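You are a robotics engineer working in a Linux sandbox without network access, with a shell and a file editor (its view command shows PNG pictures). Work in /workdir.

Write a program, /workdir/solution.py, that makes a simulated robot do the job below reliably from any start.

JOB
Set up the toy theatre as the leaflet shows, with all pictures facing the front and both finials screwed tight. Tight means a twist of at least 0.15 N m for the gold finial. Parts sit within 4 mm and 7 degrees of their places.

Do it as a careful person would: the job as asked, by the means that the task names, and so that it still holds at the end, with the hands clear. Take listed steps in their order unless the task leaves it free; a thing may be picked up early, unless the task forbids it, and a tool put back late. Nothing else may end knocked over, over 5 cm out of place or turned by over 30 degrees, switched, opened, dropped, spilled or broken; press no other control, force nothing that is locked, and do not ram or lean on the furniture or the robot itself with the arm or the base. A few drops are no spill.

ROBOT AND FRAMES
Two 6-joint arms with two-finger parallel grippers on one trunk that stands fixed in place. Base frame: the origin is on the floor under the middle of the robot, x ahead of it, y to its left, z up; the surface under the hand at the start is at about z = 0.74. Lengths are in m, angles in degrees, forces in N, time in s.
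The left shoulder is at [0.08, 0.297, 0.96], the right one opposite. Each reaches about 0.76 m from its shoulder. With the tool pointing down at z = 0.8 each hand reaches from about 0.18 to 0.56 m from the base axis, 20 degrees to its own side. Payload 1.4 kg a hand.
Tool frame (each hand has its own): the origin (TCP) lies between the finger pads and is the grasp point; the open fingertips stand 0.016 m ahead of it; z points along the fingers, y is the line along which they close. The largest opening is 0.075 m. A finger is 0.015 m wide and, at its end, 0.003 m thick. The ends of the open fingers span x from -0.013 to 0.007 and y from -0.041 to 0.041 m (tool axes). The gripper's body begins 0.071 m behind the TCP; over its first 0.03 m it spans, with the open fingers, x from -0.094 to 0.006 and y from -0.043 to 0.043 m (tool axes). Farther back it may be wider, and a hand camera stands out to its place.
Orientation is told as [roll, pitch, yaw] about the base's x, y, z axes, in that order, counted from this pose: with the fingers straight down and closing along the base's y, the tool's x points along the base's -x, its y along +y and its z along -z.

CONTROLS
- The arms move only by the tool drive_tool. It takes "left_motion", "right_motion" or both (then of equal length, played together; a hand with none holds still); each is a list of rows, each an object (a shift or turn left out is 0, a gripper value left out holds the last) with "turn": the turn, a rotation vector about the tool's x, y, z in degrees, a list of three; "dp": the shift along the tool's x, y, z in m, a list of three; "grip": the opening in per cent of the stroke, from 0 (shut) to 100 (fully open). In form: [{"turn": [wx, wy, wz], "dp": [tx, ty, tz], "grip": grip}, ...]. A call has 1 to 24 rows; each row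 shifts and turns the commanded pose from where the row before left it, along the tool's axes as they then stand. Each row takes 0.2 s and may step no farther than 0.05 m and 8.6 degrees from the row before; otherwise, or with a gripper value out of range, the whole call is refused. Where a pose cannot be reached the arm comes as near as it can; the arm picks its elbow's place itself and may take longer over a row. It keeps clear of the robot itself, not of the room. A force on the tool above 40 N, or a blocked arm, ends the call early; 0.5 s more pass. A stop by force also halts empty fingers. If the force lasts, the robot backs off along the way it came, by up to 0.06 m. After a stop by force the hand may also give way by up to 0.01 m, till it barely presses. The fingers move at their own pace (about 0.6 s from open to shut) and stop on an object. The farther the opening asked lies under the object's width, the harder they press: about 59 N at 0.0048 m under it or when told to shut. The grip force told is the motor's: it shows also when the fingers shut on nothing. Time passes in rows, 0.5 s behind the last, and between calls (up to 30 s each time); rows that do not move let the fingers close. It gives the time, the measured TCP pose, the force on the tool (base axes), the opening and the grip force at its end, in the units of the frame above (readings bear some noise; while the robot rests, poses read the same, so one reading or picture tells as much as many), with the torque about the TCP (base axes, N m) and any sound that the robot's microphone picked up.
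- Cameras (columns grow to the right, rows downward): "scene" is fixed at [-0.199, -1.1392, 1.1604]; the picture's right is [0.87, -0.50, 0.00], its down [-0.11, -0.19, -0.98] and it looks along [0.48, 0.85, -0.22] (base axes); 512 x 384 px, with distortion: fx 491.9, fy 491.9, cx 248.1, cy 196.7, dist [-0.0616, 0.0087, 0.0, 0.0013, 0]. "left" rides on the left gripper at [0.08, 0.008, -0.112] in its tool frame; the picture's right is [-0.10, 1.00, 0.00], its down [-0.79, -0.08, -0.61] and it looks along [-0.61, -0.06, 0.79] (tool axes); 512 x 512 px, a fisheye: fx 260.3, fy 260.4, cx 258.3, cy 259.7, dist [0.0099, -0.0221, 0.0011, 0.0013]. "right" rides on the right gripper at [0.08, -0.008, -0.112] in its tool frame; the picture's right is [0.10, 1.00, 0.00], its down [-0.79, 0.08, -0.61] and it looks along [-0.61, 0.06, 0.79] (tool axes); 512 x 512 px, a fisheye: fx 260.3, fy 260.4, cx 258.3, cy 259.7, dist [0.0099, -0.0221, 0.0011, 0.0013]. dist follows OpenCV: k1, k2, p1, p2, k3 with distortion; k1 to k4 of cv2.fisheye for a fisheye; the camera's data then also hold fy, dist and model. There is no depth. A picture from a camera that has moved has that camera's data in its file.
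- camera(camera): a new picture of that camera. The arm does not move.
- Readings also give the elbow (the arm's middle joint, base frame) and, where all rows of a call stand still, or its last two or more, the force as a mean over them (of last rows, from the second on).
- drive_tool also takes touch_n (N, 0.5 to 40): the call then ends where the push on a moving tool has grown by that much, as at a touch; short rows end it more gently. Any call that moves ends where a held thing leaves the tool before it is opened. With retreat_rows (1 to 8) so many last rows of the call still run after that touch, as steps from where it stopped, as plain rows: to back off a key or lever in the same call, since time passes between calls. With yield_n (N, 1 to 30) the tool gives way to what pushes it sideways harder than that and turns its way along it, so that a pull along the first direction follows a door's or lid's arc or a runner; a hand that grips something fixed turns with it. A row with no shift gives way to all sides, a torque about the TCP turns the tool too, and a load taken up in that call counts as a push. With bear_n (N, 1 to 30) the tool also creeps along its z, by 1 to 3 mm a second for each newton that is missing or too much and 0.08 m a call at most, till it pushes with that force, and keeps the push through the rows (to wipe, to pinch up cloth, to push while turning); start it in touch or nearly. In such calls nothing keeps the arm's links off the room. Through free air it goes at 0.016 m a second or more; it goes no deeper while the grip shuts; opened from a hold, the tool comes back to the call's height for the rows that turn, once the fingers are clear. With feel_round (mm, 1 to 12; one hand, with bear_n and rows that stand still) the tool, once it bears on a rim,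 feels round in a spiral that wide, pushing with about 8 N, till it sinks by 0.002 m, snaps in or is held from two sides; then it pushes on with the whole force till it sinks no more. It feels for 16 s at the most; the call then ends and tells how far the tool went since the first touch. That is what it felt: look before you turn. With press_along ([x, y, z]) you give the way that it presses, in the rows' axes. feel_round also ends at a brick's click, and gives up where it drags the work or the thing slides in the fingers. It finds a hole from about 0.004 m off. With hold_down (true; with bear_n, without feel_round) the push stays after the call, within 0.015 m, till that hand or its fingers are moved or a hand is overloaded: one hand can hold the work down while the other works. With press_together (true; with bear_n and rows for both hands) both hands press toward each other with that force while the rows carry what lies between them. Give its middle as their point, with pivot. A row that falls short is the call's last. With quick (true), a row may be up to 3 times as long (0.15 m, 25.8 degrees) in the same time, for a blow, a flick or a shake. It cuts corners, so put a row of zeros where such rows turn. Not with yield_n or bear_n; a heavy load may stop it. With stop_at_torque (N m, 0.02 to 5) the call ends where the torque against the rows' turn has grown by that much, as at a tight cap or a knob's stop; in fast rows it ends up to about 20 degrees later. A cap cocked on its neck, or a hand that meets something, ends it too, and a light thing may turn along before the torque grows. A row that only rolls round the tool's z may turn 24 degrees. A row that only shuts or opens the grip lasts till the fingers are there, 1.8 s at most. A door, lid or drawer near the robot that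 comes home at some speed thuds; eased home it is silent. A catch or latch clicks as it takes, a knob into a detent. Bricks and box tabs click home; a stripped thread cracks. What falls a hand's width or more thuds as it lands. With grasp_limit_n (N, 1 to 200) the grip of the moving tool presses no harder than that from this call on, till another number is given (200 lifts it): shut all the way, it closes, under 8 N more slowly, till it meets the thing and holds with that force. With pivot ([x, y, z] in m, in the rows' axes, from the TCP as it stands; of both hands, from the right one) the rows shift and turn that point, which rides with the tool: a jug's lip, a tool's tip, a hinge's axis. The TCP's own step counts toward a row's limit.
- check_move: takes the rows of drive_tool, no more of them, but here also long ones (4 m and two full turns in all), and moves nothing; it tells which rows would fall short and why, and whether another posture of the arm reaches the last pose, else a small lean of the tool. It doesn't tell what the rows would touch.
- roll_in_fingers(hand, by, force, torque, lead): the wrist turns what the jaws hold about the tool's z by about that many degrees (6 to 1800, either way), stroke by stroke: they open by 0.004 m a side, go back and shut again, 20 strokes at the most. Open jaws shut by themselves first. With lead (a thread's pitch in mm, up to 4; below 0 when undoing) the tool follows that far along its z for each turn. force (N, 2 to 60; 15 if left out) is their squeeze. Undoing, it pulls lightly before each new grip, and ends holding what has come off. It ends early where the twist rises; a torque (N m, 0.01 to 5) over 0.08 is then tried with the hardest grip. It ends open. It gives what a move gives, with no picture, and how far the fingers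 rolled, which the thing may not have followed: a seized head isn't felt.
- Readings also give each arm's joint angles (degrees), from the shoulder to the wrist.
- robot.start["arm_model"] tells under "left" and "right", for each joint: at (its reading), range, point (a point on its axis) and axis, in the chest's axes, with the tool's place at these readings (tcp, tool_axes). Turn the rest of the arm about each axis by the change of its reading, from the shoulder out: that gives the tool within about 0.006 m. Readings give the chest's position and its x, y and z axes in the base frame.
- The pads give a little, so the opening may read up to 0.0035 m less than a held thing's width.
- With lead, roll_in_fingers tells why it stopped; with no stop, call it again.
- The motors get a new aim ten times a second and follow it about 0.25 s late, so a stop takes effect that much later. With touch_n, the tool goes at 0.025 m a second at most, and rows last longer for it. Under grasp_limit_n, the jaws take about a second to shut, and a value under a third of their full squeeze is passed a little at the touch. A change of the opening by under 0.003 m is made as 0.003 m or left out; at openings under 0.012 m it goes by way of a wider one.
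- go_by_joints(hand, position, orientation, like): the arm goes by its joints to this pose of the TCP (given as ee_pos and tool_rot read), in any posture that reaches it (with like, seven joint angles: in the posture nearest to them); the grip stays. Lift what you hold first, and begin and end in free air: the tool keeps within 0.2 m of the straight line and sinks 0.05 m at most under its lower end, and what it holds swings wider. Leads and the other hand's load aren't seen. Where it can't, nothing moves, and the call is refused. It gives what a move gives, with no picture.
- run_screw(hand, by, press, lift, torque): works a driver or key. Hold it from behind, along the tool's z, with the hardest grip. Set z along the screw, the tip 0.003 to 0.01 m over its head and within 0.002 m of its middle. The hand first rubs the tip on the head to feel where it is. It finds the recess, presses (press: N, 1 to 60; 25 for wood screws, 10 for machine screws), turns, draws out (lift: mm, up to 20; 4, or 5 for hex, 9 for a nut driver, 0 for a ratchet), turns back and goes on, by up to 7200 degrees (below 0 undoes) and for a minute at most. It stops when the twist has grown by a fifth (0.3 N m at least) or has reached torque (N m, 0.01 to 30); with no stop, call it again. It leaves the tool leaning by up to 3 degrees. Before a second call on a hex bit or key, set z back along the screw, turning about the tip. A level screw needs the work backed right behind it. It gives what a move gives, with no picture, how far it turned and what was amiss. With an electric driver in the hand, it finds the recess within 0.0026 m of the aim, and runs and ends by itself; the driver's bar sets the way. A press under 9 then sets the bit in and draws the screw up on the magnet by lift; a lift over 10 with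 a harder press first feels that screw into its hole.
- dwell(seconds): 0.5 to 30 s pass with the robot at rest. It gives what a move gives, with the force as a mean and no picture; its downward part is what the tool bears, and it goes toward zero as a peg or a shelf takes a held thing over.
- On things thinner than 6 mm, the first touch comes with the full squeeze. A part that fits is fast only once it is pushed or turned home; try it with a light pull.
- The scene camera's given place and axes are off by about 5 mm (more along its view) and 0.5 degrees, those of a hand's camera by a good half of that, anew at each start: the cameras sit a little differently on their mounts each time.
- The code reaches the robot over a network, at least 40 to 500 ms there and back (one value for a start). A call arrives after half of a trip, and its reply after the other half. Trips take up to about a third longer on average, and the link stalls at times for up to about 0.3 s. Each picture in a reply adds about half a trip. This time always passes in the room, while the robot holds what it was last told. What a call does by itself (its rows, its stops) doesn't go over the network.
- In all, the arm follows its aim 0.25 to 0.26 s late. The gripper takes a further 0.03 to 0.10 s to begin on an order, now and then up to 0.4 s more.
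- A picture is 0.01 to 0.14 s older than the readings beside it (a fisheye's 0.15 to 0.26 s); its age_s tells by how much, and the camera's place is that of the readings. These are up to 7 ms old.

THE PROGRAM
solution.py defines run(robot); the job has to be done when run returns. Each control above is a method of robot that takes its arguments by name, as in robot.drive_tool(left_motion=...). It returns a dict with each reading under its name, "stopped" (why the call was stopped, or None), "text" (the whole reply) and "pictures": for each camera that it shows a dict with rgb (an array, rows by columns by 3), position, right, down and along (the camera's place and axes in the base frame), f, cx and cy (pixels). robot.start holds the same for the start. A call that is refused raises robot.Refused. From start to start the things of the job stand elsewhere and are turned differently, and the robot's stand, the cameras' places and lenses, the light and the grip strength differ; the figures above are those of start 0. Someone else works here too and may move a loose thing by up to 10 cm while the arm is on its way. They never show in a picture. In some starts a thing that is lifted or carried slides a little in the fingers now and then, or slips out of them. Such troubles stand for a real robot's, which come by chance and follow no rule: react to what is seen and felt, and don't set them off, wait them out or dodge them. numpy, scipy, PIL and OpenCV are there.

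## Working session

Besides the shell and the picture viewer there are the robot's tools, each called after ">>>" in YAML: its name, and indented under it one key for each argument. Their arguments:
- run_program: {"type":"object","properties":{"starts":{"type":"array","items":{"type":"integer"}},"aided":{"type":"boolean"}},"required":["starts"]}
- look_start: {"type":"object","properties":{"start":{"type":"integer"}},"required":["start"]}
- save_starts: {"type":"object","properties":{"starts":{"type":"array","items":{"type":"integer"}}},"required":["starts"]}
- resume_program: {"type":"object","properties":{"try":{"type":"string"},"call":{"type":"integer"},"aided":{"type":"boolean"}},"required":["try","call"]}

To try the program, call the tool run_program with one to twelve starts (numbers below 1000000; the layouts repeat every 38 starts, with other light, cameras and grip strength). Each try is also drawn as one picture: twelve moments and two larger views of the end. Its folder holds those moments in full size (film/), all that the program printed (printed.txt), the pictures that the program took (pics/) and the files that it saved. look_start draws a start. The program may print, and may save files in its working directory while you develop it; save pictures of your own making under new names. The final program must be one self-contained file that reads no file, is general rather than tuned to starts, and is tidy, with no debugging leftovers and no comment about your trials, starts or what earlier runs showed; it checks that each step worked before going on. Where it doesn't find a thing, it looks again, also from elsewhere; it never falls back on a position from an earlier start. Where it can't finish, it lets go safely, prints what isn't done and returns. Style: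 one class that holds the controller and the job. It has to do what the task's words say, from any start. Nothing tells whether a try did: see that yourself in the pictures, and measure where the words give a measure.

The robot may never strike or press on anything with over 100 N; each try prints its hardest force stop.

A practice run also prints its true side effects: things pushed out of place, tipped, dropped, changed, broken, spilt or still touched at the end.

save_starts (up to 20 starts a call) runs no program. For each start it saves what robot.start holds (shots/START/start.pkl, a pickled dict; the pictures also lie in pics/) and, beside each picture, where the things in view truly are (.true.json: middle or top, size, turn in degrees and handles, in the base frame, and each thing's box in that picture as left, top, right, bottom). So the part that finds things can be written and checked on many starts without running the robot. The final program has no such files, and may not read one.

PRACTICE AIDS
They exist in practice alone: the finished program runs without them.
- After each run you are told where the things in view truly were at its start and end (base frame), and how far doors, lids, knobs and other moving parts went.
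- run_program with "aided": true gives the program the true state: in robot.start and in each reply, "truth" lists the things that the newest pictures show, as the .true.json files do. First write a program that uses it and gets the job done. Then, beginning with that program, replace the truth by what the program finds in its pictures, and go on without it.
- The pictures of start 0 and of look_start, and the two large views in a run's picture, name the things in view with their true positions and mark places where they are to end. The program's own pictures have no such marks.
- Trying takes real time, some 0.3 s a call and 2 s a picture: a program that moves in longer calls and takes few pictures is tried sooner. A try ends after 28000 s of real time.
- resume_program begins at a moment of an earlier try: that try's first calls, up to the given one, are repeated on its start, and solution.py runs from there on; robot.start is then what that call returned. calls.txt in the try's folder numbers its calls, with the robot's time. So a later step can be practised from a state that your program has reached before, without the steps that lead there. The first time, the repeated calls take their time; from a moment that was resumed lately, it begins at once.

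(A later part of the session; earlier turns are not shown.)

```bash
cd /workdir && wc -l dev/*.py && sed -n 1,420p dev/job.py
```

```text
   202 dev/arm.py
    98 dev/base.py
    23 dev/dbg.py
   147 dev/find.py
   111 dev/harness.py
   949 dev/job.py
   144 dev/kit.py
    50 dev/mfit.py
    32 dev/off.py
   119 dev/plan.py
    34 dev/quick.py
    21 dev/replay.py
   409 dev/see.py
     9 dev/truth.py
    50 dev/vis.py
  2398 total
from plan import *


# ---------------------------------------------------------------- the controller and the job

DETOUR_COST = 2.0  # of a handover, and at least of any other extra move
FAIR_COST = 6.0  # a dearer plan is worth rearranging things for
FIRM_TWIST, ENOUGH_TWIST = 0.27, 0.2  # N m on a finial
FINIAL_OPENING = 0.036
SURVEYS = (  # stretches of the board and the table round it (x, y in mm): where things usually lie, then the rest
    (((-190, 60), (-420, -160)), ((-20, 190), (-420, -160)), ((-200, 150), (-200, 100))),
    (((-200, 30), (-200, 150)), ((-200, 150), (120, 420)), ((-150, 200), (-520, -300))),
    (((60, 200), (-200, 200)), ((-200, 150), (-420, -100)), ((-200, 150), (0, 350))),
)


class TheatreBuilder:
    def __init__(self, robot):
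        self.robot = robot
        self.chance = np.random.default_rng(0)
        self.hands = [make_hand(name, robot.start) for name in ('left', 'right')]
        self.left, self.right = self.hands
        self.board = frame('board', None, pose((0.6, 0, TABLE_HEIGHT + 24 * MM)), board_model())
        self.stage = frame('stage', self.board, pose(), stage_model())
        self.table = frame('table', self.board, pose(), table_model())
        self.parts = make_parts()
        self.setbacks = (RuntimeError, robot.Refused)
        self.optics = {}

    def other(self, hand):
        return self.right if hand is self.left else self.left

    def nodes(self):
        return [self.board, self.stage, self.table] + [part for part in self.parts if part.parent is not None]

    # ------------------------------------------------------------ moving

    def call(self, control, **arguments):
        reply = getattr(self.robot, control)(**arguments)
        for hand in self.hands:
            take_readings(hand, reply)
        return reply

    def drive(self, hand, aims, **options):
        """Commands the hand through these poses; says whether it stopped short, which only an option may make it do."""
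        rows = []
        for aim in aims:
            whole = twist_to(hand.aim, aim)
            for left in range(int(max(length(whole[:3]) / 0.048, length(whole[3:]) / (8.5 * DEG))) + 1, 0, -1):
                step = twist_to(hand.aim, aim) / left
                shift, turn = step[:3].round(4), (step[3:] / DEG).round(2)
                rows.append({'dp': shift.tolist(), 'turn': turn.tolist()})
                hand.aim = nudge(hand.aim, np.r_[shift, turn * DEG])
        for start in range(0, len(rows), 24):
            reply = self.call('drive_tool', **{hand.name + '_motion': rows[start:start + 24]}, **options)
            if reply['stopped']:
                hand.aim = hand.read
                if not options:
                    raise RuntimeError(reply['stopped'])
                return True
        return False

    def glide(self, hand, aim, step):
        """Moves the command along a straight line and lets the arm settle."""
        twist = twist_to(hand.aim, aim)
        count = int(max(length(twist[:3]) / step, length(twist[3:]) / (step * 4))) + 1
        self.drive(hand, nudge(hand.aim, np.r_[1:count + 1, count][:, None] / count * twist))

    def move(self, hand, goal, step=0.006):
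        """Moves the tool along a straight line to a true pose, leading each joint by its friction."""
        joints, lags = joints_for(hand, goal)[0], lags_of(hand)
        pace = np.clip((joints - hand.joints) / (0.15 * DEG), -1, 1)
        self.glide(hand, to_links(hand, joints + pace * JOINT_LAGS + (1 - np.abs(pace)) * lags).tool, step)

    def sweep(self, hand, tools, **options):
        """Moves the tool through true poses that lie close together; says whether it stopped short."""
        joints = joints_for(hand, tools)[0]
        pace = np.clip(np.diff(joints, axis=0, prepend=hand.joints[None]) / (0.15 * DEG), -1, 1)
        aims = to_links(hand, joints + pace * JOINT_LAGS).tool
        return self.drive(hand, [*aims, aims[-1], aims[-1]], **options)

    def set_opening(self, hand, opening):
        self.call('drive_tool', **{hand.name + '_motion': [{'grip': float(np.clip(opening / 0.075, 0, 1) * 100)}]})

    def room(self, without=()):
        """What the arms have to keep clear of."""
        skin = np.concatenate([apply(world(node), node.model.skin) for node in self.nodes()
                               if node not in (self.table, self.left.held, self.right.held, *without)])
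        return Thing(board=self.board.pose, table=world(self.table),
                     things=cKDTree(skin[skin[:, 2] > TABLE_HEIGHT + 5 * MM], balanced_tree=False))

    def balls(self, hand):
        """Balls that fill the gripper and what it holds."""
        return gripper_balls(hand.opening, apply(inverse(hand.tool.pose) @ world(hand.held), hand.held.model.skin)
                             if hand.held else ())

    def body(self, hand):
        return arm_balls(hand, hand.joints[None], hand.tool.pose[None], self.balls(hand))

    def route(self, hand, goal):
        """Joint angles along a free way to the true pose; None if there is none."""
        room, gripper, other = self.room(), self.balls(hand), self.body(self.other(hand))
        ends = np.array([hand.joints, joints_for(hand, goal)[0]])
        tips = true_tool(hand, ends)[:, :3, 3]

        def gaps(joints):
            balls = arm_balls(hand, joints, true_tool(hand, joints), gripper)
            return np.minimum(gaps_in(room, *balls), gaps_between(*balls, other) - 0.012)

        end_gaps = gaps(ends)

        def free(joints):
            near = end_gaps + 0.3 * cdist(true_tool(hand, joints)[:, :3, 3], tips) - 1.5 * MM
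            return gaps(joints) > np.minimum(0.02, near.min(1))

        def between(first, second):
            return np.linspace(first, second, int(length((second - first) * JOINT_LEVERS) / 0.01) + 3)

        stops = ends
        blocked = set()
        for wander in (0, 0.05, 0.08, 0.12, 0.16):
            if wander:
                tools = true_tool(hand, ends[0] + np.clip(self.chance.uniform(-0.3, 1.3, (150, 1)), 0, 1) * (ends[1] - ends[0]))
                tools = nudge(tools, np.c_[np.zeros((150, 3)), self.chance.normal(0, 3 * wander, (150, 3))])
                tools[:, :3, 3] += self.chance.normal((-0.3, 0, 1), 0.7, (150, 3)) * wander
                joints, spare = joints_for(hand, tools)
                joints = joints[spare > 3 * DEG][:50]
                stops = np.r_[stops, joints[free(joints)]] if len(joints) else stops
            costs = cdist(stops * JOINT_LEVERS, stops * JOINT_LEVERS) + 0.03
            for first, second in blocked:
                costs[first, second] = costs[second, first] = 0
            for _ in range(60):
                way, before = [1], dijkstra(costs, indices=0, return_predecessors=True)[1]
                while way[0] > 0:
                    way.insert(0, before[way[0]])
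                if way[0] < 0:
                    break
                legs = [(first, second, between(stops[first], stops[second])) for first, second in zip(way, way[1:])]
                closed = next(((first, second) for first, second, joints in legs
                               if not (free(joints[1::4]).all() and free(joints).all())), None)
                if closed is None:
                    return np.concatenate([joints for _, _, joints in legs])
                blocked.add(closed)
                costs[closed] = costs[closed[::-1]] = 0

    def travel(self, hand, goal):
        """Takes the tool round all known things to a true pose; says whether it got there."""
        way = self.route(hand, goal)
        if way is None:
            return False
        steps = twist_to(*(to_links(hand, joints).tool for joints in (way[:-1], way[1:])))
        rows = np.r_[0, np.cumsum(np.max([length(steps[:, :3]) / 0.04, length(steps[:, 3:]) / (7.5 * DEG),
                                          np.abs(np.diff(way, axis=0)).max(1) / (9 * DEG)], 0) + 1e-9)]
        count = int(rows[-1]) + 3
        pace = np.minimum(1, 0.38 * np.minimum(np.arange(count) + 1, count - np.arange(count)))
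        joints = np.array([np.interp(np.cumsum(pace) / pace.sum() * rows[-1], rows, angles) for angles in way.T]).T
        self.drive(hand, to_links(hand, joints).tool)
        return True

    # ------------------------------------------------------------ looking

    def view_of(self, hand, picture):
        blinds = [node for each in self.hands for node in (each.tool, *each.fingers)]
        self.optics[hand.name] = view = make_view(picture, hand.eye, blinds)
        view.hand = hand
        return view

    def snap(self, hand):
        return self.view_of(hand, self.robot.camera(camera=hand.name)['pictures'][hand.name])

    def align(self, views, loose=(), stage_doubt=(0.5, 0.2)):
        """Fits the hands that took the views, the stage and the loose nodes (node, uncertainty) to the pictures.

        The result tells whether the pictures bore the fit out; if not, nothing is changed."""
        free = [(view.hand.tool, tool_doubt(view.hand)) for view in views] + [(self.stage, spread_flat(*stage_doubt)), *loose]
        before = [node.pose for node, _ in free]
        wanted = [self.board, self.stage] + [node for node, _ in loose if node is not self.board]
        result = fit(views, self.nodes(), wanted, free)
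        result.good = all(count > 80 and share > 0.45 for count, share in result.by_view)
        if not result.good:
            for (node, _), place in zip(free, before):
                node.pose = place
            return result
        for k, view in enumerate(views):
            own = slice(6 * k, 6 * k + 6)
            learn_errors(view.hand, free[k][1], result.values[own], result.covariance[own, own])
        return result

    def keep(self, view):
        """The view as it stays when the hands move on."""
        return Thing(**{**vars(view), 'eye': frozen(view.eye), 'blinds': [frozen(node) for node in view.blinds]})

    def aim(self, hand, points, distance, elevation, apart=(), avoid=()):
        """Takes the hand to where its camera sees the points from about this distance and elevation.

        It prefers directions that differ from those of the cameras 'apart', and leaves room for the arms 'avoid'."""
        target = points.mean(0)
        azimuths, slopes, rolls, ups, sides = self.chance.uniform((-150, 15, -70, 8, -25), (150, 85, 70, 42, 25), (9000, 5)).T * DEG
        ranges = distance * (1 + self.chance.random(len(slopes)) ** 2)
        sights = spin(azimuths[:, None] * Z) @ spin(slopes[:, None] * Y)
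        cameras = pose(target - ranges[:, None] * sights[:, :, 0], sights @ spin(rolls[:, None] * X)
                       @ spin(sides[:, None] * Z - ups[:, None] * Y) @ np.c_[Y, Z, X])
        tools = cameras @ inverse(hand.eye.pose)
        joints, spare = joints_for(hand, tools)
        costs = (((slopes - elevation) / (25 * DEG)) ** 2 + (np.hypot(ups - 22 * DEG, sides) / (25 * DEG)) ** 2
                 + 0.3 * np.abs(rolls) + 4 * np.log(ranges / distance) + 1.5 * length((joints - hand.joints) * JOINT_LEVERS))
        for place in apart:
            costs += 2.5 * np.exp(-(length(sights[:, :, 0] - unit(target - place)) / 0.6) ** 2)
        order = np.argsort(costs)
        order = order[spare[order] > 5 * DEG]
        room, gripper, resting_at, offers = self.room(), self.balls(hand), hand.tool.pose, []
        lens = self.optics[hand.name]
        for some in np.split(order, range(30, len(order), 30)):
            if len(some) == 0 or len(offers) > 2 and costs[some[0]] > sorted(offers)[0][0]:
                break
            balls = arm_balls(hand, joints[some], tools[some], gripper)
            gaps = np.min([gaps_in(room, *balls)] + [gaps_between(*balls, arm) - 0.025
                                                      for arm in (self.body(self.other(hand)), *avoid)], 0)
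            for k in some[gaps > 0.024]:
                hand.tool.pose = tools[k]
                pixels = project(lens, points)
                depths = look_along(lens, pixels, self.nodes())[2]
                seen = in_picture(lens, pixels, 15) & (depths > length(points - cameras[k, :3, 3]) - 0.025)
                offers.append((costs[k] + 6 * (1 - seen.mean()), k))
        hand.tool.pose = resting_at
        return any(self.travel(hand, tools[k]) for _, k in sorted(offers)[:3])

    def look(self, hands, loose=()):
        """Takes pictures and fits the scene to them; a fit that fails is tried again with more doubt."""
        for stage_doubt in ((0.5, 0.2), (3.5, 1.2), (8, 3)):
            views = [self.snap(hand) for hand in hands]
            result = self.align(views, loose, stage_doubt)
            if result.good:
                break
            for hand in hands:
                hand.doubts = hand.doubts + np.diag(ERROR_SIZES ** 2) / 4
        result.views = [self.keep(view) for view in views]
        return result

    # ------------------------------------------------------------ finding things

    def lock_on_board(self, views):
        """Finds the board with the stage in the views; says whether it did."""
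        floor = frame('floor', None, pose(TABLE_HEIGHT * Z), shape(box((150, 900), (-700, 700), (5, 6), 'table', exact=False)))
        patch = shape(box((-84, 84), (-114, 114), (0, 18), 'red', 'wood'), box((-120, 120), (-150, 150), (0, 0.1), 'board'))
        guesses = [(score, place, view) for view in views
                   for score, place in suggest(backdrop(view, [floor]), patch, [Z], np.arange(-30, 31, 6) * DEG, 2)]
        before = self.board.pose
        for _, place, view in sorted(guesses, key=lambda each: -each[0]):
            self.board.pose = place @ pose(18 * MM * Z)
            for doubt in (2, 0.5):
                free = [(view.hand.tool, doubt * tool_doubt(view.hand)), (self.board, doubt * spread_flat(10, 2.5))]
                result = fit([view], self.nodes(), [self.board, self.stage], free)
            for hand in self.hands:
                hand.tool.pose = true_tool(hand, hand.joints)
            if result.share['stage'] > 0.55 and result.share['board'] > 0.45 and any(
                    self.align(some, [(self.board, spread_flat(15, 2))]).good for some in (views, [view])):
                return True
        self.board.pose = before
        return False

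    def find_board(self):
        """Finds the board in the first pictures, or else in new ones; the table stays where it is from then on."""
        views = [self.view_of(hand, self.robot.start['pictures'][hand.name]) for hand in self.hands]
        for view in views:
            fit([view], view.hand.fingers, view.hand.fingers, [(view.eye, spread(3, 0.3))])
        if not self.lock_on_board(views):
            self.seek_board()
        self.table.parent, self.table.pose = None, self.board.pose

    def seek_board(self):
        for x, y in ((0.33, 0.2), (0.38, 0.14), (0.27, 0.3)):
            for hand in self.hands:
                self.shut_idle(hand)
                self.travel(hand, pose((x, y * hand.side, TABLE_HEIGHT + 0.26), spin(-15 * DEG * Y) @ TOOL_DOWN))
            if self.lock_on_board([self.snap(hand) for hand in self.hands]):
                return
        raise RuntimeError("the board with the stage isn't found")

    def locate(self, parts, views):
        """Puts these parts where the views show them; returns those that they don't show."""
        usual = [(part, self.board.pose @ home) for part in parts for home in part.homes]
        last = [(part.guide, world(part)) for part in parts if part.parent is not None]
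        for part in parts:
            part.parent = None
        known, missing = self.nodes(), list(parts)
        backs = [backdrop(view, known) for view in views]
        offers = [(*weigh(views, known, part.model, place), part) for part, place in usual]
        for first in {id(part.guide): part for part in parts}.values():
            seen = [weigh(views, known, guide, place) for guide, place in last if guide is first.guide]
            for _, place in seen + sightings(backs, known, first.guide, first.ups)[:8]:
                offers += [(*reading, part) for part in parts if part.guide is first.guide
                           for reading in readings_of(views, known, part, place)]
        while offers:
            score, place, part = max(offers, key=lambda offer: offer[0])
            if score < 0.8:
                break
            if part.kind == 'finial' and place[2, 2] > 0.9:
                place = pose(place[:3, 3])
            part.parent = self.board if over_board(apply(inverse(self.board.pose) @ place, part.model.middle), 0) else self.table
            part.pose = inverse(part.parent.pose) @ place
            missing.remove(part)
            offers = [(*weigh(views, self.nodes(), other.model, there), other)
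                      if worth > 0.55 and length(there[:3, 3] - place[:3, 3]) < part.model.radius + other.model.radius
                      else (worth, there, other) for worth, there, other in offers
                      if other is not part and not clash(part, place, other, there)]
        return missing

    def scan(self, xs, ys, apart):
        """A view of this stretch of the board (mm) from another side than the views 'apart'; or none."""
        points = apply(self.board.pose, np.mgrid[xs[0]:xs[1]:5j, ys[0]:ys[1]:5j, -15:0:1j].reshape(3, -1).T * MM)
        for hand in sorted(self.hands, key=lambda hand: (hand.held is not None, hand.side * (-100 - np.mean(ys)))):
            self.shut_idle(hand)
            if self.aim(hand, points, 0.3, 65 * DEG, [view.eye.pose[:3, 3] for view in apart]):
                result = self.look([hand])
                return result.views if result.good else []
        return []

    def search(self, parts, near=()):
        """Finds these parts: it looks round the points 'near', and at more and more of the table."""
        views = []
        first = [(around(x, 110), around(y, 110)) for x, y, _ in apply(inverse(self.board.pose), np.reshape(near, (-1, 3))) / MM]
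        for stretches in ((*first, *SURVEYS[0]), (*first, *SURVEYS[1]), SURVEYS[2]):
            for xs, ys in stretches:
                views += self.scan(xs, ys, views)
            if not views:
                self.seek_board()
                continue
            parts = self.locate(parts, views)
            if not parts:
                break

    def scattered(self):
        """The parts that are still to be installed and don't stand in racks."""
        return [part for part in self.parts if part.kind != 'cutout' and not part.done]

    # ------------------------------------------------------------ choosing holds

    def target(self, part):
        """The part's place on the stage; for a part that goes on posts, as these stand."""
        stage = world(self.stage)
        posts = [post for post in part.posts if post.parent is self.stage]
        strays = np.array([apply(post.pose, POST_TOP) - apply(post.place, POST_TOP) for post in posts] or [0 * Z])
        return stage @ shifted(part.place, strays.mean(0) * (1, 1, 0)) @ turned((strays[-1, 0] - strays[0, 0]) / 0.2 * Z)

    def stroke(self, hand, part, grip):
        """The longest clockwise turn, in steps, through which the hand can take the finial on its stud with this grip."""
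        turns = turned(-np.arange(0, 720, 6)[:, None] * DEG * Z)
        tools = self.target(part) @ turns @ grip
        joints, spare = joints_for(hand, tools)
        free = (spare > 4 * DEG) & (joints_for(hand, shifted(tools, 0.025 * Z))[1] > 2 * DEG)
        balls = arm_balls(hand, joints[free], tools[free], gripper_balls(FINIAL_OPENING))
        free[free] = gaps_in(self.room([part]), *balls, 4 * MM) > 1.5 * MM
        runs = ndimage.label(free)[0]
        return turns[free & (runs == np.bincount(runs, free).argmax())]

    def goal_costs(self, hand, part, grips):
        place = self.target(part)
        slants = np.arccos(np.clip(-(place @ grips.poses)[:, 2, 2], -1, 1))
        if part.kind != 'finial':
            return grip_costs(hand, part, grips, place, self.room([part]), 4.5 * MM) + (slants / (50 * DEG)) ** 2
        _, firsts, kinds = np.unique(np.round(grips.poses[:, 2, :3], 2), return_index=True, return_inverse=True, axis=0)
        steps = np.array([len(self.stroke(hand, part, grip)) for grip in grips.poses[firsts]])[kinds.ravel()]
        return np.where((steps > 12) & (slants < 50 * DEG), grips.costs + 50 / (steps + 1) + (slants / (25 * DEG)) ** 2, np.inf)

    def source_costs(self, hand, part, grips):
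        """What each grip costs where the part lies, and its skew: a loose post rolls into line as the fingers shut."""
        loose = part.kind == 'post' and world(part)[2, 2] < 0.8
        angles = np.array([0, -12, 12, -24, 24] if loose else [0]) * DEG
        skews, room = turned(angles[:, None] * Z), self.room([part])
        costs = np.array([grip_costs(hand, part, grips, world(part), room, 7 * MM, skew) + (angle / (18 * DEG)) ** 2
                          for skew, angle in zip(skews, angles)])
        return costs.min(0), skews[costs.argmin(0)]

    def meeting(self, part, giver, taker):
        """A pose in the air at which the part can pass from one hold to the other; None if there is none."""
        if part.kind == 'finial' or not holds_agree(giver, taker, part.model):
            return None
        axes = Rotation.random(12000, random_state=self.chance).as_matrix()
        spot = np.array([min(0.36, self.board.pose[0, 3] - 0.12), self.board.pose[1, 3] / 2, TABLE_HEIGHT + 0.13])
        strays = self.chance.normal((0, 0, 0.03), (0.04, 0.06, 0.04), (len(axes), 3))
        places = pose(spot + strays - axes @ (giver.pose[:3, 3] + taker.pose[:3, 3]) / 2, axes)
        costs = length(strays) / 0.1
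        for hold in (giver, taker):
            spare = to_joints(hold.hand, places @ hold.pose)[1]
            costs += np.where(spare > 10 * DEG, 3 * np.exp(-np.abs(spare) / (15 * DEG)), np.inf)
        room = self.room([part])
        for k in np.argsort(costs)[:min(25, np.isfinite(costs).sum())]:
            arms, gaps = [], []
            for hold in (giver, taker):
                tools = places[k] @ hold.pose @ pose(np.array([0 * Z, -0.05 * Z]))
                joints, spare = joints_for(hold.hand, tools)
                load = apply(inverse(hold.pose), part.model.skin)
                gaps += [gaps_in(room, *arm_balls(hold.hand, joints, tools, gripper_balls(hold.width + 0.02, load))) - 0.02,
                         spare - 5 * DEG]
                arms.append(arm_balls(hold.hand, joints, tools, PALM_BALLS))
            if np.min(gaps) > 0 and min(gaps_between(*arms[0], arms[1]).min(), gaps_between(*arms[1], arms[0]).min()) > 0.015:
                return places[k]

    def plan(self, part):
        """The cheapest chain of holds that takes the part to the stage, and the poses at which it changes hands."""
        grips = part.grips
        ends = {hand.name: self.goal_costs(hand, part, grips) for hand in self.hands}
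        firsts = []
        for hand in self.hands:
            if hand.held is part:
                now = Thing(poses=inverse(part.pose)[None], widths=np.array([hand.width]), costs=np.zeros(1))
                firsts.append((shortlist(hand, now, now.costs, 1)[0], 0, self.goal_costs(hand, part, now)[0]))
            elif part is not self.other(hand).held:
                costs, skews = self.source_costs(hand, part, grips)
                for hold in shortlist(hand, grips, costs, 10) + shortlist(hand, grips, costs + ends[hand.name], 2):
                    hold.skew = skews[hold.index]
                    firsts.append((hold, costs[hold.index], ends[hand.name][hold.index] - grips.costs[hold.index]))
        lasts = {hand.name: shortlist(hand, grips, ends[hand.name], 12) for hand in self.hands}
        middles = {hand.name: shortlist(hand, grips, grips.costs + self.chance.random(len(grips.costs)), 40) for hand in self.hands}
        chains = []
        for first, cost, rest in firsts:
            own, other = first.hand.name, self.other(first.hand).name
            chains.append((cost + rest, [first]))
            chains += [(cost + DETOUR_COST + ends[other][last.index], [first, last]) for last in lasts[other]]
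```

```bash
cd /workdir && sed -n 420,700p dev/job.py
```

```text
            chains += [(cost + DETOUR_COST + ends[other][last.index], [first, last]) for last in lasts[other]]
            chains += [(cost + 2 * DETOUR_COST + grips.costs[middle.index] + ends[own][last.index], [first, middle, last])
                       for middle in middles[other] for last in lasts[own][:4]]
        meetings = {}
        for cost, holds in sorted(chains, key=lambda chain: chain[0]):
            if cost == np.inf:
                break
            for giver, taker in zip(holds, holds[1:]):
                if (id(giver), id(taker)) not in meetings:
                    meetings[id(giver), id(taker)] = self.meeting(part, giver, taker)
                taker.meeting = meetings[id(giver), id(taker)]
                if taker.meeting is None:
                    break
            else:
                return cost, holds
        return np.inf, []

    def outlook(self, part):
        """What the part will cost to install once the parts before it stand on the stage."""
        with supposing(*[(each, self.stage, each.place) for each in self.parts[:self.parts.index(part)]
                         if each.parent is not self.stage and not each.kind == part.kind == 'finial']):
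            return self.plan(part)[0]

    def free_spots(self, part, ups):
        """Poses in which the part can rest on the board, clear of other things; those near its place come first."""
        spots = pose(self.chance.uniform((-0.17, -0.36, -0.018), (0.12, 0.36, -0.018), (9000, 3)),
                     spin(self.chance.integers(12, size=(9000, 1)) * 30 * DEG * Z))
        spots = spots @ np.resize([resting(part.model, up) for up in ups], spots.shape)
        skins = apply(spots, part.model.skin[thin_out(part.model.skin, 0.01)])
        inside = over_board(skins, 5 * MM).all(1)
        gaps = self.room([part]).things.query(apply(self.board.pose, skins[inside]), distance_upper_bound=0.1)[0].min(1)
        spots = spots[inside][gaps > 9 * MM]
        spots = spots[np.argsort(length(spots[:, :2, 3] - part.place[:2, 3]) - 6 * np.minimum(gaps[gaps > 9 * MM], 0.035))]
        sides = spots[:, :3, 0] * (part.kind != 'finial')
        return self.board.pose @ spots[thin_out(np.c_[spots[:, :2, 3] / 0.04, sides], 1)]

    def shelf(self, part):
        """The best way to put the part aside: what that and installing it from there cost, the hold and the spot."""
        offers, room, spots = [], self.room([part]), self.free_spots(part, part.rests)[:60]
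        for hand in self.hands:
            takes, skews = self.source_costs(hand, part, part.grips)
            some = np.argsort(takes)[:min(400, np.isfinite(takes).sum())]
            grips = Thing(poses=part.grips.poses[some], widths=part.grips.widths[some], costs=takes[some])
            for spot in spots if len(some) else ():
                costs = grip_costs(hand, part, grips, spot, room, 7 * MM)
                if costs.min() < np.inf:
                    hold = shortlist(hand, grips, costs, 1)[0]
                    hold.skew = skews[some[hold.index]]
                    offers.append((costs.min() + 10 * length(spot[:2, 3] - self.target(part)[:2, 3]), costs.min(), hold, spot))
        ways = []
        for _, cost, hold, spot in sorted(offers, key=lambda offer: offer[0])[:12]:
            with supposing((part, self.board, inverse(self.board.pose) @ spot)):
                ways.append((cost + self.outlook(part), hold, spot))
            if sum(way[0] < np.inf for way in ways) == 4:
                break
        return min(ways, key=lambda way: way[0], default=(np.inf, None, None))

    def swung(self, hand, pull):
        """The board's pose once this hand has pulled its handle so far: it swings about the other handle."""
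        pivot = pose(-hand.side * HANDLE_Y * Y)
        return self.board.pose @ pivot @ turned(hand.side * pull / (2 * HANDLE_Y) * Z) @ inverse(pivot)

    def pulled(self, hand):
        """How much nearer to the robot the handle on this side is than it was at first."""
        return -apply(inverse(self.table.pose) @ self.board.pose, hand.side * HANDLE_Y * Y)[0]

    # ------------------------------------------------------------ handling

    def shut_idle(self, hand):
        if hand.held is None and hand.opening > 2 * MM:
            self.set_opening(hand, 0)

    def park(self, hand):
        return any(self.travel(hand, pose((x, y * hand.side, TABLE_HEIGHT + z), TOOL_DOWN))
                   for x, y, z in ((0.27, 0.36, 0.23), (0.22, 0.45, 0.2)))

    def reach(self, hand, goal):
        """Takes the tool to a true pose; the other hand makes way if it has to."""
        other = self.other(hand)
        there = arm_balls(hand, joints_for(hand, goal[None])[0], goal[None], self.balls(hand))
        if other.held is None and gaps_between(*there, self.body(other))[0] < 0.04:
            self.park(other)
        if not (self.travel(hand, goal) or other.held is None and self.park(other) and self.travel(hand, goal)):
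            raise RuntimeError(f'the {hand.name} hand finds no free way')

    def standoff(self, hand, goal, way):
        """How far the tool has to go from this pose in this direction to be clear of everything."""
        distances = np.arange(0.03, 0.125, 0.01)
        tools = shifted(goal, distances[:, None] * way)
        joints, spare = joints_for(hand, tools)
        gaps = gaps_in(self.room(), *arm_balls(hand, joints, tools, self.balls(hand)))
        return distances[np.argmax(np.cumprod((spare > 2 * DEG) & (gaps > 0)) * np.minimum(gaps, 0.018) - 0.02 * distances)]

    def withdraw(self, hand):
        """Takes the hand straight out from between things: upward with its load, else backward."""
        way = Z if hand.held else way_out(hand.tool.pose)
        self.move(hand, shifted(hand.tool.pose, self.standoff(hand, hand.tool.pose, way) * way))

    def doubt(self, part, hands, scale):
        """How far the part may be from where it was last seen."""
        upright = world(part)[2, 2] > 0.98
        if part in (self.left.held, self.right.held):
            slip = scale * (1 if any(part is not hand.held for hand in hands) else 0.15)
            tips = 0.2 * scale if part.kind == 'finial' else (0.8, 2.5 * slip, 0.8)
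            return spread_about(part, (1.5 * slip, 0.4, 1.5 * slip), tips, world(part.parent))
        if part.kind == 'finial' and upright:
            return spread_about(part, 1.5 * scale, 0.2)
        if part.kind in ('cutout', 'post') and upright:
            return spread_about(part, 0.5 * scale, scale * np.array([1.5 if part.kind == 'post' else 0.4, 2, 0.7]), world(part))
        return spread_about(part, 1.5 * scale, 2 * scale)

    def watch(self, part, hands, scale=1):
        """Looks at the part and brings its pose up to date; if it doesn't show there, it looks again round about."""
        before = part.pose
        for doubt in (scale, 6):
            posts = [(post, self.doubt(post, hands, 0.5)) for post in part.posts if post.parent is self.stage]
            result = self.look(hands, [(part, self.doubt(part, hands, doubt)), *posts])
            if result.good and shows(result, part):
                return result
            part.pose = before
        raise RuntimeError(f"the {part.name} isn't seen where it should be")

    def squeeze(self, hand, width, name):
        """Shuts the hand on a thing of this width."""
        self.set_opening(hand, 0)
        hand.width = width
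        if abs(hand.opening - width + MM) > 2.5 * MM + 0.1 * width:
            raise RuntimeError(f'the fingers missed the {name}')

    def close_in(self, part, hold, grip, way, start, hands):
        """Brings the open hand from this distance to its hold on the part, looking as it goes, and takes the part."""
        def short_of(distance):
            goal = world(part) @ grip
            return shifted(goal, distance * way(goal))

        hand = hold.hand
        self.reach(hand, short_of(start))
        for distance in (*np.arange(start - 0.02, 0.012, -0.025), 0):
            self.watch(part, hands)
            self.move(hand, short_of(distance))
        self.watch(part, hands)
        if length(hand.tool.pose[:3, 3] - short_of(0)[:3, 3]) > 2 * MM:
            self.move(hand, short_of(0))
        self.squeeze(hand, hold.width, part.name)
        slide = twist_to(hold.pose, inverse(world(part)) @ hand.tool.pose) * (1, 0, 1, 0, 1, 0)
        part.parent, part.pose, hand.held = hand.tool, inverse(nudge(hold.pose, slide)), part

    def take(self, part, hold):
        hand, goal = hold.hand, world(part) @ hold.skew @ hold.pose
        self.set_opening(hand, hold.width + 14 * MM)
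        self.close_in(part, hold, hold.skew @ hold.pose, way_out, self.standoff(hand, goal, way_out(goal)), [hand])

    def hand_over(self, part, giver, hold):
        self.reach(giver, hold.meeting @ inverse(part.pose))
        self.set_opening(hold.hand, hold.width + 0.02)
        self.close_in(part, hold, hold.pose, lambda tool: -tool[:3, 2], 0.05, self.hands)
        giver.held = None
        self.set_opening(giver, giver.width + 0.02)
        self.move(giver, giver.tool.pose @ pose(-0.05 * Z))

    def let_go(self, hand, parent):
        attach(hand.held, parent)
        hand.held = None
        self.set_opening(hand, hand.width + 9 * MM)

    def set_down(self, hand, spot):
        """Puts the hand's load down on the board in this pose."""
        part = hand.held
        goal = spot @ inverse(part.pose)
        self.reach(hand, shifted(goal, self.standoff(hand, goal, Z) * Z))
        for height in (0.015, -1.5 * MM):
            self.watch(part, [hand])
            self.move(hand, shifted(spot, height * Z) @ inverse(part.pose), 0.004)
        self.let_go(hand, self.board)
        part.pose = inverse(self.board.pose) @ spot
        self.withdraw(hand)

    def shelve(self, part, limit=np.inf):
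        """Puts the part aside if it costs less than this limit to install it that way; says whether it did."""
        cost, hold, spot = self.shelf(part)
        if cost < limit:
            self.take(part, hold)
            self.withdraw(hold.hand)
            self.set_down(hold.hand, spot)
        return cost < limit

    def handle_hold(self, hand, pull):
        """The best hold on the board's handle for this pull, and its cost."""
        grips, costs = handle_grips(hand), 0
        for place in (self.board.pose, self.swung(hand, 1.15 * pull)):
            with supposing((self.board, None, place)):
                costs = costs + grip_costs(hand, self.board, grips, place, self.room([self.board]), 0.008)
        return costs.min(), Thing(pose=grips.poses[costs.argmin()], width=grips.widths[0])

    def drag_board(self, hand, pull):
        """Swings one end of the board toward the robot, or back, by its handle."""
        cost, hold = self.handle_hold(hand, pull)
        if cost == np.inf:
            raise RuntimeError(f"the {hand.name} hand can't take the board by its handle")
        goal, sliding = self.pulled(hand) + pull, [(self.board, spread_flat(3, 0.6))]
        self.set_opening(hand, hold.width + 0.016)
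        grip = self.board.pose @ hold.pose
        way = way_out(grip)
        self.reach(hand, shifted(grip, self.standoff(hand, grip, way) * way))
        for distance in (0.025, 0):
            self.look([hand])
            self.move(hand, shifted(grip, distance * way))
        self.squeeze(hand, hold.width, "board's handle")
        for _ in range(24):
            step = np.clip(goal - self.pulled(hand), -0.02, 0.02)
            if abs(step) < 6 * MM or length(hand.aim[:3, 3] - hand.read[:3, 3]) > 0.07:
                break
            self.glide(hand, self.swung(hand, step) @ inverse(self.board.pose) @ hand.aim, 0.003)
            self.board.pose = self.swung(hand, (hold.pose - inverse(self.board.pose) @ hand.tool.pose)[0, 3])
            self.look([hand], sliding)
        self.move(hand, self.board.pose @ hold.pose, 0.003)
        self.set_opening(hand, hold.width + 0.016)
        self.withdraw(hand)
        self.look(self.face_stage(60 * DEG), sliding)
        if abs(goal - self.pulled(hand)) > 0.025:
            raise RuntimeError("the board doesn't follow the hand")

    def face_stage(self, elevation):
        """Points the hands' cameras at the stage and what stands on it; returns the hands that see it."""
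        points = np.concatenate([apply(world(node), node.model.skin[::150]) for node in self.nodes()
                                 if self.stage in (node, node.parent)])
        hands = []
        for hand in self.hands:
            self.shut_idle(hand)
            if self.aim(hand, points, 0.32, elevation, [world(each.eye)[:3, 3] for each in hands]):
                hands.append(hand)
        return hands or self.hands

    def pull_board(self, hand, pull):
        """Brings the board nearer; what its front edge would push off the table is put aside first."""
        for part in self.scattered():
            if part.parent is not None:
                skin = apply(inverse(self.board.pose) @ world(part), part.model.skin)
                low = skin[(skin[:, 2] < -0.021) & (skin[:, 0] < -0.17)]
                if (pull * (hand.side * low[:, 1] + HANDLE_Y) / (2 * HANDLE_Y) > 0.012).any():
                    self.shelve(part)
        self.drag_board(hand, pull)
        self.search(self.scattered())

    def return_board(self):
        for hand in self.hands:
            if self.pulled(hand) > 0.025:
                self.drag_board(hand, -self.pulled(hand))

    def make_way(self, part, cost):
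        """Rearranges things if the part then costs clearly less to install; says whether it did."""
        if part.kind != 'cutout' and self.shelve(part, cost - DETOUR_COST):
            return True
        for other in self.scattered():
            if other is not part and other.parent in (self.board, self.table):
                with supposing((other, None, other.pose)):
                    easier = self.plan(part)[0] < cost - 2 * DETOUR_COST
                if easier and self.shelve(other):
                    return True
        offers = [(cost, None, 0)]
        for hand in self.hands:
            for pull in (0.06, 0.11, 0.16):
                if sum(map(self.pulled, self.hands)) + pull < 0.24:
                    with supposing((self.board, None, self.swung(hand, pull))):
                        then = self.plan(part)[0]
                    offers.append((then + DETOUR_COST + 15 * pull + 0.3 * self.handle_hold(hand, pull)[0], hand, pull))
        _, hand, pull = min(offers, key=lambda offer: offer[0])
        if hand:
            self.pull_board(hand, pull)
        return hand is not None

    # ------------------------------------------------------------ fitting parts

    def misses(self, part):
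        """How far the part's feet are from their places, in the stage's axes."""
        return (apply(world(part), part.feet) - apply(self.target(part), part.feet)) @ world(self.stage)[:3, :3]

    def engaged(self, part):
        """Whether the part has entered its opening, or taken its studs."""
        misses = self.misses(part)
        return misses[:, 2].max() < part.depth - 1.5 * MM and length(misses[:, :2]).max() < 6 * MM
```

```bash
cd /workdir && sed -n 700,950p dev/job.py
```

```text
        return misses[:, 2].max() < part.depth - 1.5 * MM and length(misses[:, :2]).max() < 6 * MM

    def seated(self, part):
        turn = spin_of((inverse(self.target(part)) @ world(part))[:3, :3]) * (1, 1, part.kind != 'finial')
        return length(self.misses(part)).max() < 3 * MM and length(turn) < 6 * DEG

    def above(self, part, height):
        """The pose of the tool that holds the part at this height over its place."""
        return shifted(self.target(part), height * Z) @ inverse(part.pose)

    def stand_by(self, part, hand, tools):
        """Sends the other hand to watch the part's place, clear of these poses of the tool; returns the hands that see it."""
        watcher = self.other(hand)
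        middles, radii = arm_balls(hand, joints_for(hand, tools)[0], tools, self.balls(hand))
        points = np.r_[apply(self.target(part), part.feet) + part.depth * Z, apply(world(part), part.model.skin[::200])]
        self.shut_idle(watcher)
        if self.aim(watcher, points, 0.19, 35 * DEG, [world(hand.eye)[:3, 3]], [(each[None], radii) for each in middles]):
            return [hand, watcher]
        self.park(watcher)
        return [hand]

    def peck(self, part, hand, hands):
        """Sets the part lightly on its opening till it sinks in, learning from each miss and trying round about."""
        bias, axes = np.zeros(3), world(self.stage)[:3, :3]
        for attempt in range(16):
            self.move(hand, self.above(part, part.depth + 7 * MM), 0.004)
            if part.posts or attempt % 4 == 0:
                self.watch(part, hands)
            stray = 0.55 * MM * np.sqrt(max(attempt - 2, 0)) * spin(2.4 * attempt * Z) @ X
            self.move(hand, shifted(self.above(part, part.depth - 3.5 * MM), axes @ (bias + stray)), 0.002)
            self.watch(part, hands)
            if self.engaged(part):
                return
            bias = 0.8 * bias - 0.5 * np.clip(self.misses(part).mean(0) * (1, 1, 0) - stray, -2 * MM, 2 * MM)
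        raise RuntimeError(f"the {part.name} doesn't go in")

    def insert(self, part, hand):
        """Carries the part to its place and starts it there; returns the hands that see it."""
        turns = np.eye(4)[None]
        if part.kind == 'finial':
            turns = self.stroke(hand, part, inverse(part.pose))
            if len(turns) == 0:
                raise RuntimeError(f"the {hand.name} hand can't turn the {part.name}")
            start = inverse(turns[len(turns) // 4])
            part.pose, turns = part.pose @ start, turns[::4] @ start
        goal = self.above(part, part.depth)
        self.reach(hand, shifted(goal, self.standoff(hand, goal, Z) * Z))
        self.watch(part, [hand])
        hands = self.stand_by(part, hand, self.target(part) @ turns @ inverse(part.pose))
        self.watch(part, hands, 2)
        for height in np.arange(self.misses(part)[:, 2].min() - 0.022, part.depth + 0.013, -0.022):
            self.move(hand, self.above(part, height))
            self.watch(part, hands)
        self.peck(part, hand, hands)
        return hands

    def press_home(self, part, hand, hands):
        for press in (4, 8, 14):
            self.move(hand, self.above(part, -press * MM), 0.002)
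            self.watch(part, hands)
            if self.misses(part)[:, 2].max() < 1.2 * MM:
                break
        self.move(hand, self.above(part, 0), 0.002)
        self.let_go(hand, self.stage)

    def tighten(self, part, hand, tools):
        """Turns the finial through these poses, step by step, till it resists firmly; says whether it does."""
        def twist_at(tool):
            self.sweep(hand, tool[None])
            return hand.twist

        frictions = ndimage.median_filter([twist_at(tool) for tool in tools[1:]], 3, mode='mirror')
        self.sweep(hand, tools[::-1])
        self.squeeze(hand, hand.width, part.name)
        twists = []
        for tool, friction in zip(tools[1:], frictions):
            twists.append(twist_at(tool) - friction)
            if twists[-1] > FIRM_TWIST or np.sum(np.array(twists) > ENOUGH_TWIST) == 6:
                return True
        return False

    def screw(self, part, hand, hands):
        """Runs the finial that the hand holds on its stud down, stroke by stroke, and tightens it."""
        def nearest(poses):
            return length(twist_to(hand.tool.pose, poses)[:, 3:]).argmin()

        grip = inverse(part.pose)
        turns = self.stroke(hand, part, grip)
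        tools = shifted(self.target(part), self.misses(part)[0, 2] * Z) @ turns @ grip
        resists = self.sweep(hand, tools[nearest(tools):], stop_at_torque=0.12)
        attach(part, self.stage)
        hand.held = None
        for stroke in range(800 // len(turns)):
            self.set_opening(hand, FINIAL_OPENING)
            tools = self.target(part) @ turns @ grip
            self.sweep(hand, tools[nearest(tools)::-1])
            if resists or stroke % 2 == 0:
                self.watch(part, hands)
            if not resists:
                self.squeeze(hand, hand.width, part.name)
                resists = self.sweep(hand, tools[1:], stop_at_torque=0.12)
            elif self.tighten(part, hand, tools[:11]):
                self.set_opening(hand, FINIAL_OPENING)
                return
            else:
                resists = False
        raise RuntimeError(f"the {part.name} doesn't get tight")

    # ------------------------------------------------------------ the job

    def install(self, part):
        """Takes the part from wherever it is to its place, and checks that it sits there."""
        if part.parent is None:
            raise RuntimeError(f"the {part.name} isn't found")
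        held = part in (self.left.held, self.right.held)
        if held or part.kind == 'finial' or not self.seated(part):
            threaded = part.kind == 'finial' and not held and self.engaged(part)
            cost, holds = self.plan(part)
            for _ in range(3):
                if cost < FAIR_COST or held or threaded or not self.make_way(part, cost):
                    break
                cost, holds = self.plan(part)
            if not holds:
                if held:
                    self.put_away(part)
                raise RuntimeError(f'no hand can take the {part.name} to its place')
            hand = holds[-1].hand
            if not held:
                self.take(part, holds[0])
            if threaded:
                self.park(self.other(hand))
                hands = [hand]
            else:
                if not held:
                    self.withdraw(holds[0].hand)
                for giver, taker in zip(holds, holds[1:]):
                    self.hand_over(part, giver.hand, taker)
                hands = self.insert(part, hand)
            (self.screw if part.kind == 'finial' else self.press_home)(part, hand, hands)
            self.withdraw(hand)
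            self.watch(part, hands)
            if not self.seated(part):
                raise RuntimeError(f"the {part.name} doesn't sit right")
        attach(part, self.stage)
        part.done = True

    def put_away(self, part):
        """Sets the held part down on a free spot, on a side that it rests on if the hand can manage that."""
        hand = self.left if part is self.left.held else self.right
        grip = Thing(poses=inverse(part.pose)[None], widths=np.array([hand.width]), costs=np.zeros(1))
        room = self.room()
        for ups in (part.rests, [world(part)[2, :3]]):
            for spot in self.free_spots(part, ups):
                if grip_costs(hand, part, grip, spot, room, 4.5 * MM)[0] < np.inf:
                    return self.set_down(hand, spot)

    def recover(self, part):
        """Frees the hands after a setback and finds the loose parts again."""
        near = [apply(world(each), each.model.middle) for each in {id(each): each for each in (part, self.left.held, self.right.held)
                                                                   if each and each.parent}.values()]
        for hand in self.hands:
            if hand.held and hand.opening < hand.width / 2:
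                hand.held.parent, hand.held = None, None
            if hand.held and hand.held.kind == 'finial' and self.engaged(hand.held):
                self.let_go(hand, self.stage)
            elif not hand.held and hand.squeeze > 5:
                self.set_opening(hand, hand.opening + 9 * MM)
        for hand in sorted(self.hands, key=lambda hand: hand.held is not None):
            self.withdraw(hand)
        loose = [each for each in self.parts if each is part or each in self.scattered()]
        self.search([each for each in loose if each not in (self.left.held, self.right.held)], near)

    def persist(self, action, *part):
        """Does a step of the job, recovering from setbacks a few times."""
        for attempt in range(5):
            try:
                if attempt:
                    self.recover(*part or [None])
                return action(*part)
            except self.setbacks as setback:
                print('setback:', setback)
        raise RuntimeError('giving up')

    def clear_stage(self):
        """Puts aside what lies on the stage, or will be out of reach once the scenery stands."""
        for part in self.scattered():
            if part.parent is not None:
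                x, y, z = apply(inverse(world(self.stage)) @ world(part), part.model.skin).T
                if ((np.abs(x) < 0.08) & (np.abs(y) < 0.11)).any() or (
                        part.kind != 'finial' and ((x > 0) & (np.abs(y) < 0.2)).any() and self.outlook(part) > 2 * FAIR_COST):
                    self.shelve(part)

    def next_part(self):
        """The first part that isn't installed; of the two posts, one that can be taken, and the upper one."""
        waiting = [part for part in self.parts if not part.done]
        posts = [part for part in waiting if part.kind == 'post' and part.parent is not None]
        if waiting[0].kind != 'post' or len(posts) < 2:
            return waiting[0]
        return min(posts, key=lambda post: (self.plan(post)[0] == np.inf, -apply(world(post), post.model.middle)[2]))

    def inspect(self):
        """Looks the theatre over and takes back the parts that don't sit right."""
        hands = self.face_stage(30 * DEG)
        result = self.look(hands, [(part, self.doubt(part, hands, 1)) for part in self.parts])
        if not result.good:
            raise RuntimeError("the theatre isn't seen well")
        for part in self.parts:
            part.done = shows(result, part) and self.seated(part)

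    def stand_down(self):
        for hand in self.hands:
            with suppress(*self.setbacks):
                if hand.held or hand.squeeze < 5:
                    self.withdraw(hand)
                if hand.held:
                    self.put_away(hand.held)
        for hand in self.hands:
            with suppress(*self.setbacks):
                self.park(hand)

    def prepare(self):
        self.find_board()
        for part in self.parts:
            part.grips = make_grips(part)
            if part.homes:
                part.parent, part.pose = self.board, part.homes[0]
        self.search(self.scattered())
        self.persist(self.clear_stage)

    def assemble(self):
        while not all(part.done for part in self.parts):
            self.persist(self.install, self.next_part())
        self.persist(self.return_board)
        self.persist(self.inspect)

    def build(self):
        try:
            self.prepare()
            self.assemble()
            if not all(part.done for part in self.parts):
                self.assemble()
        except self.setbacks as setback:
            print(setback)
        self.stand_down()
        undone = [part.name for part in self.parts if not part.done]
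        print('Not done: ' + ', '.join(undone) if undone else 'The theatre is set up.')


def run(robot):
    TheatreBuilder(robot).build()
```

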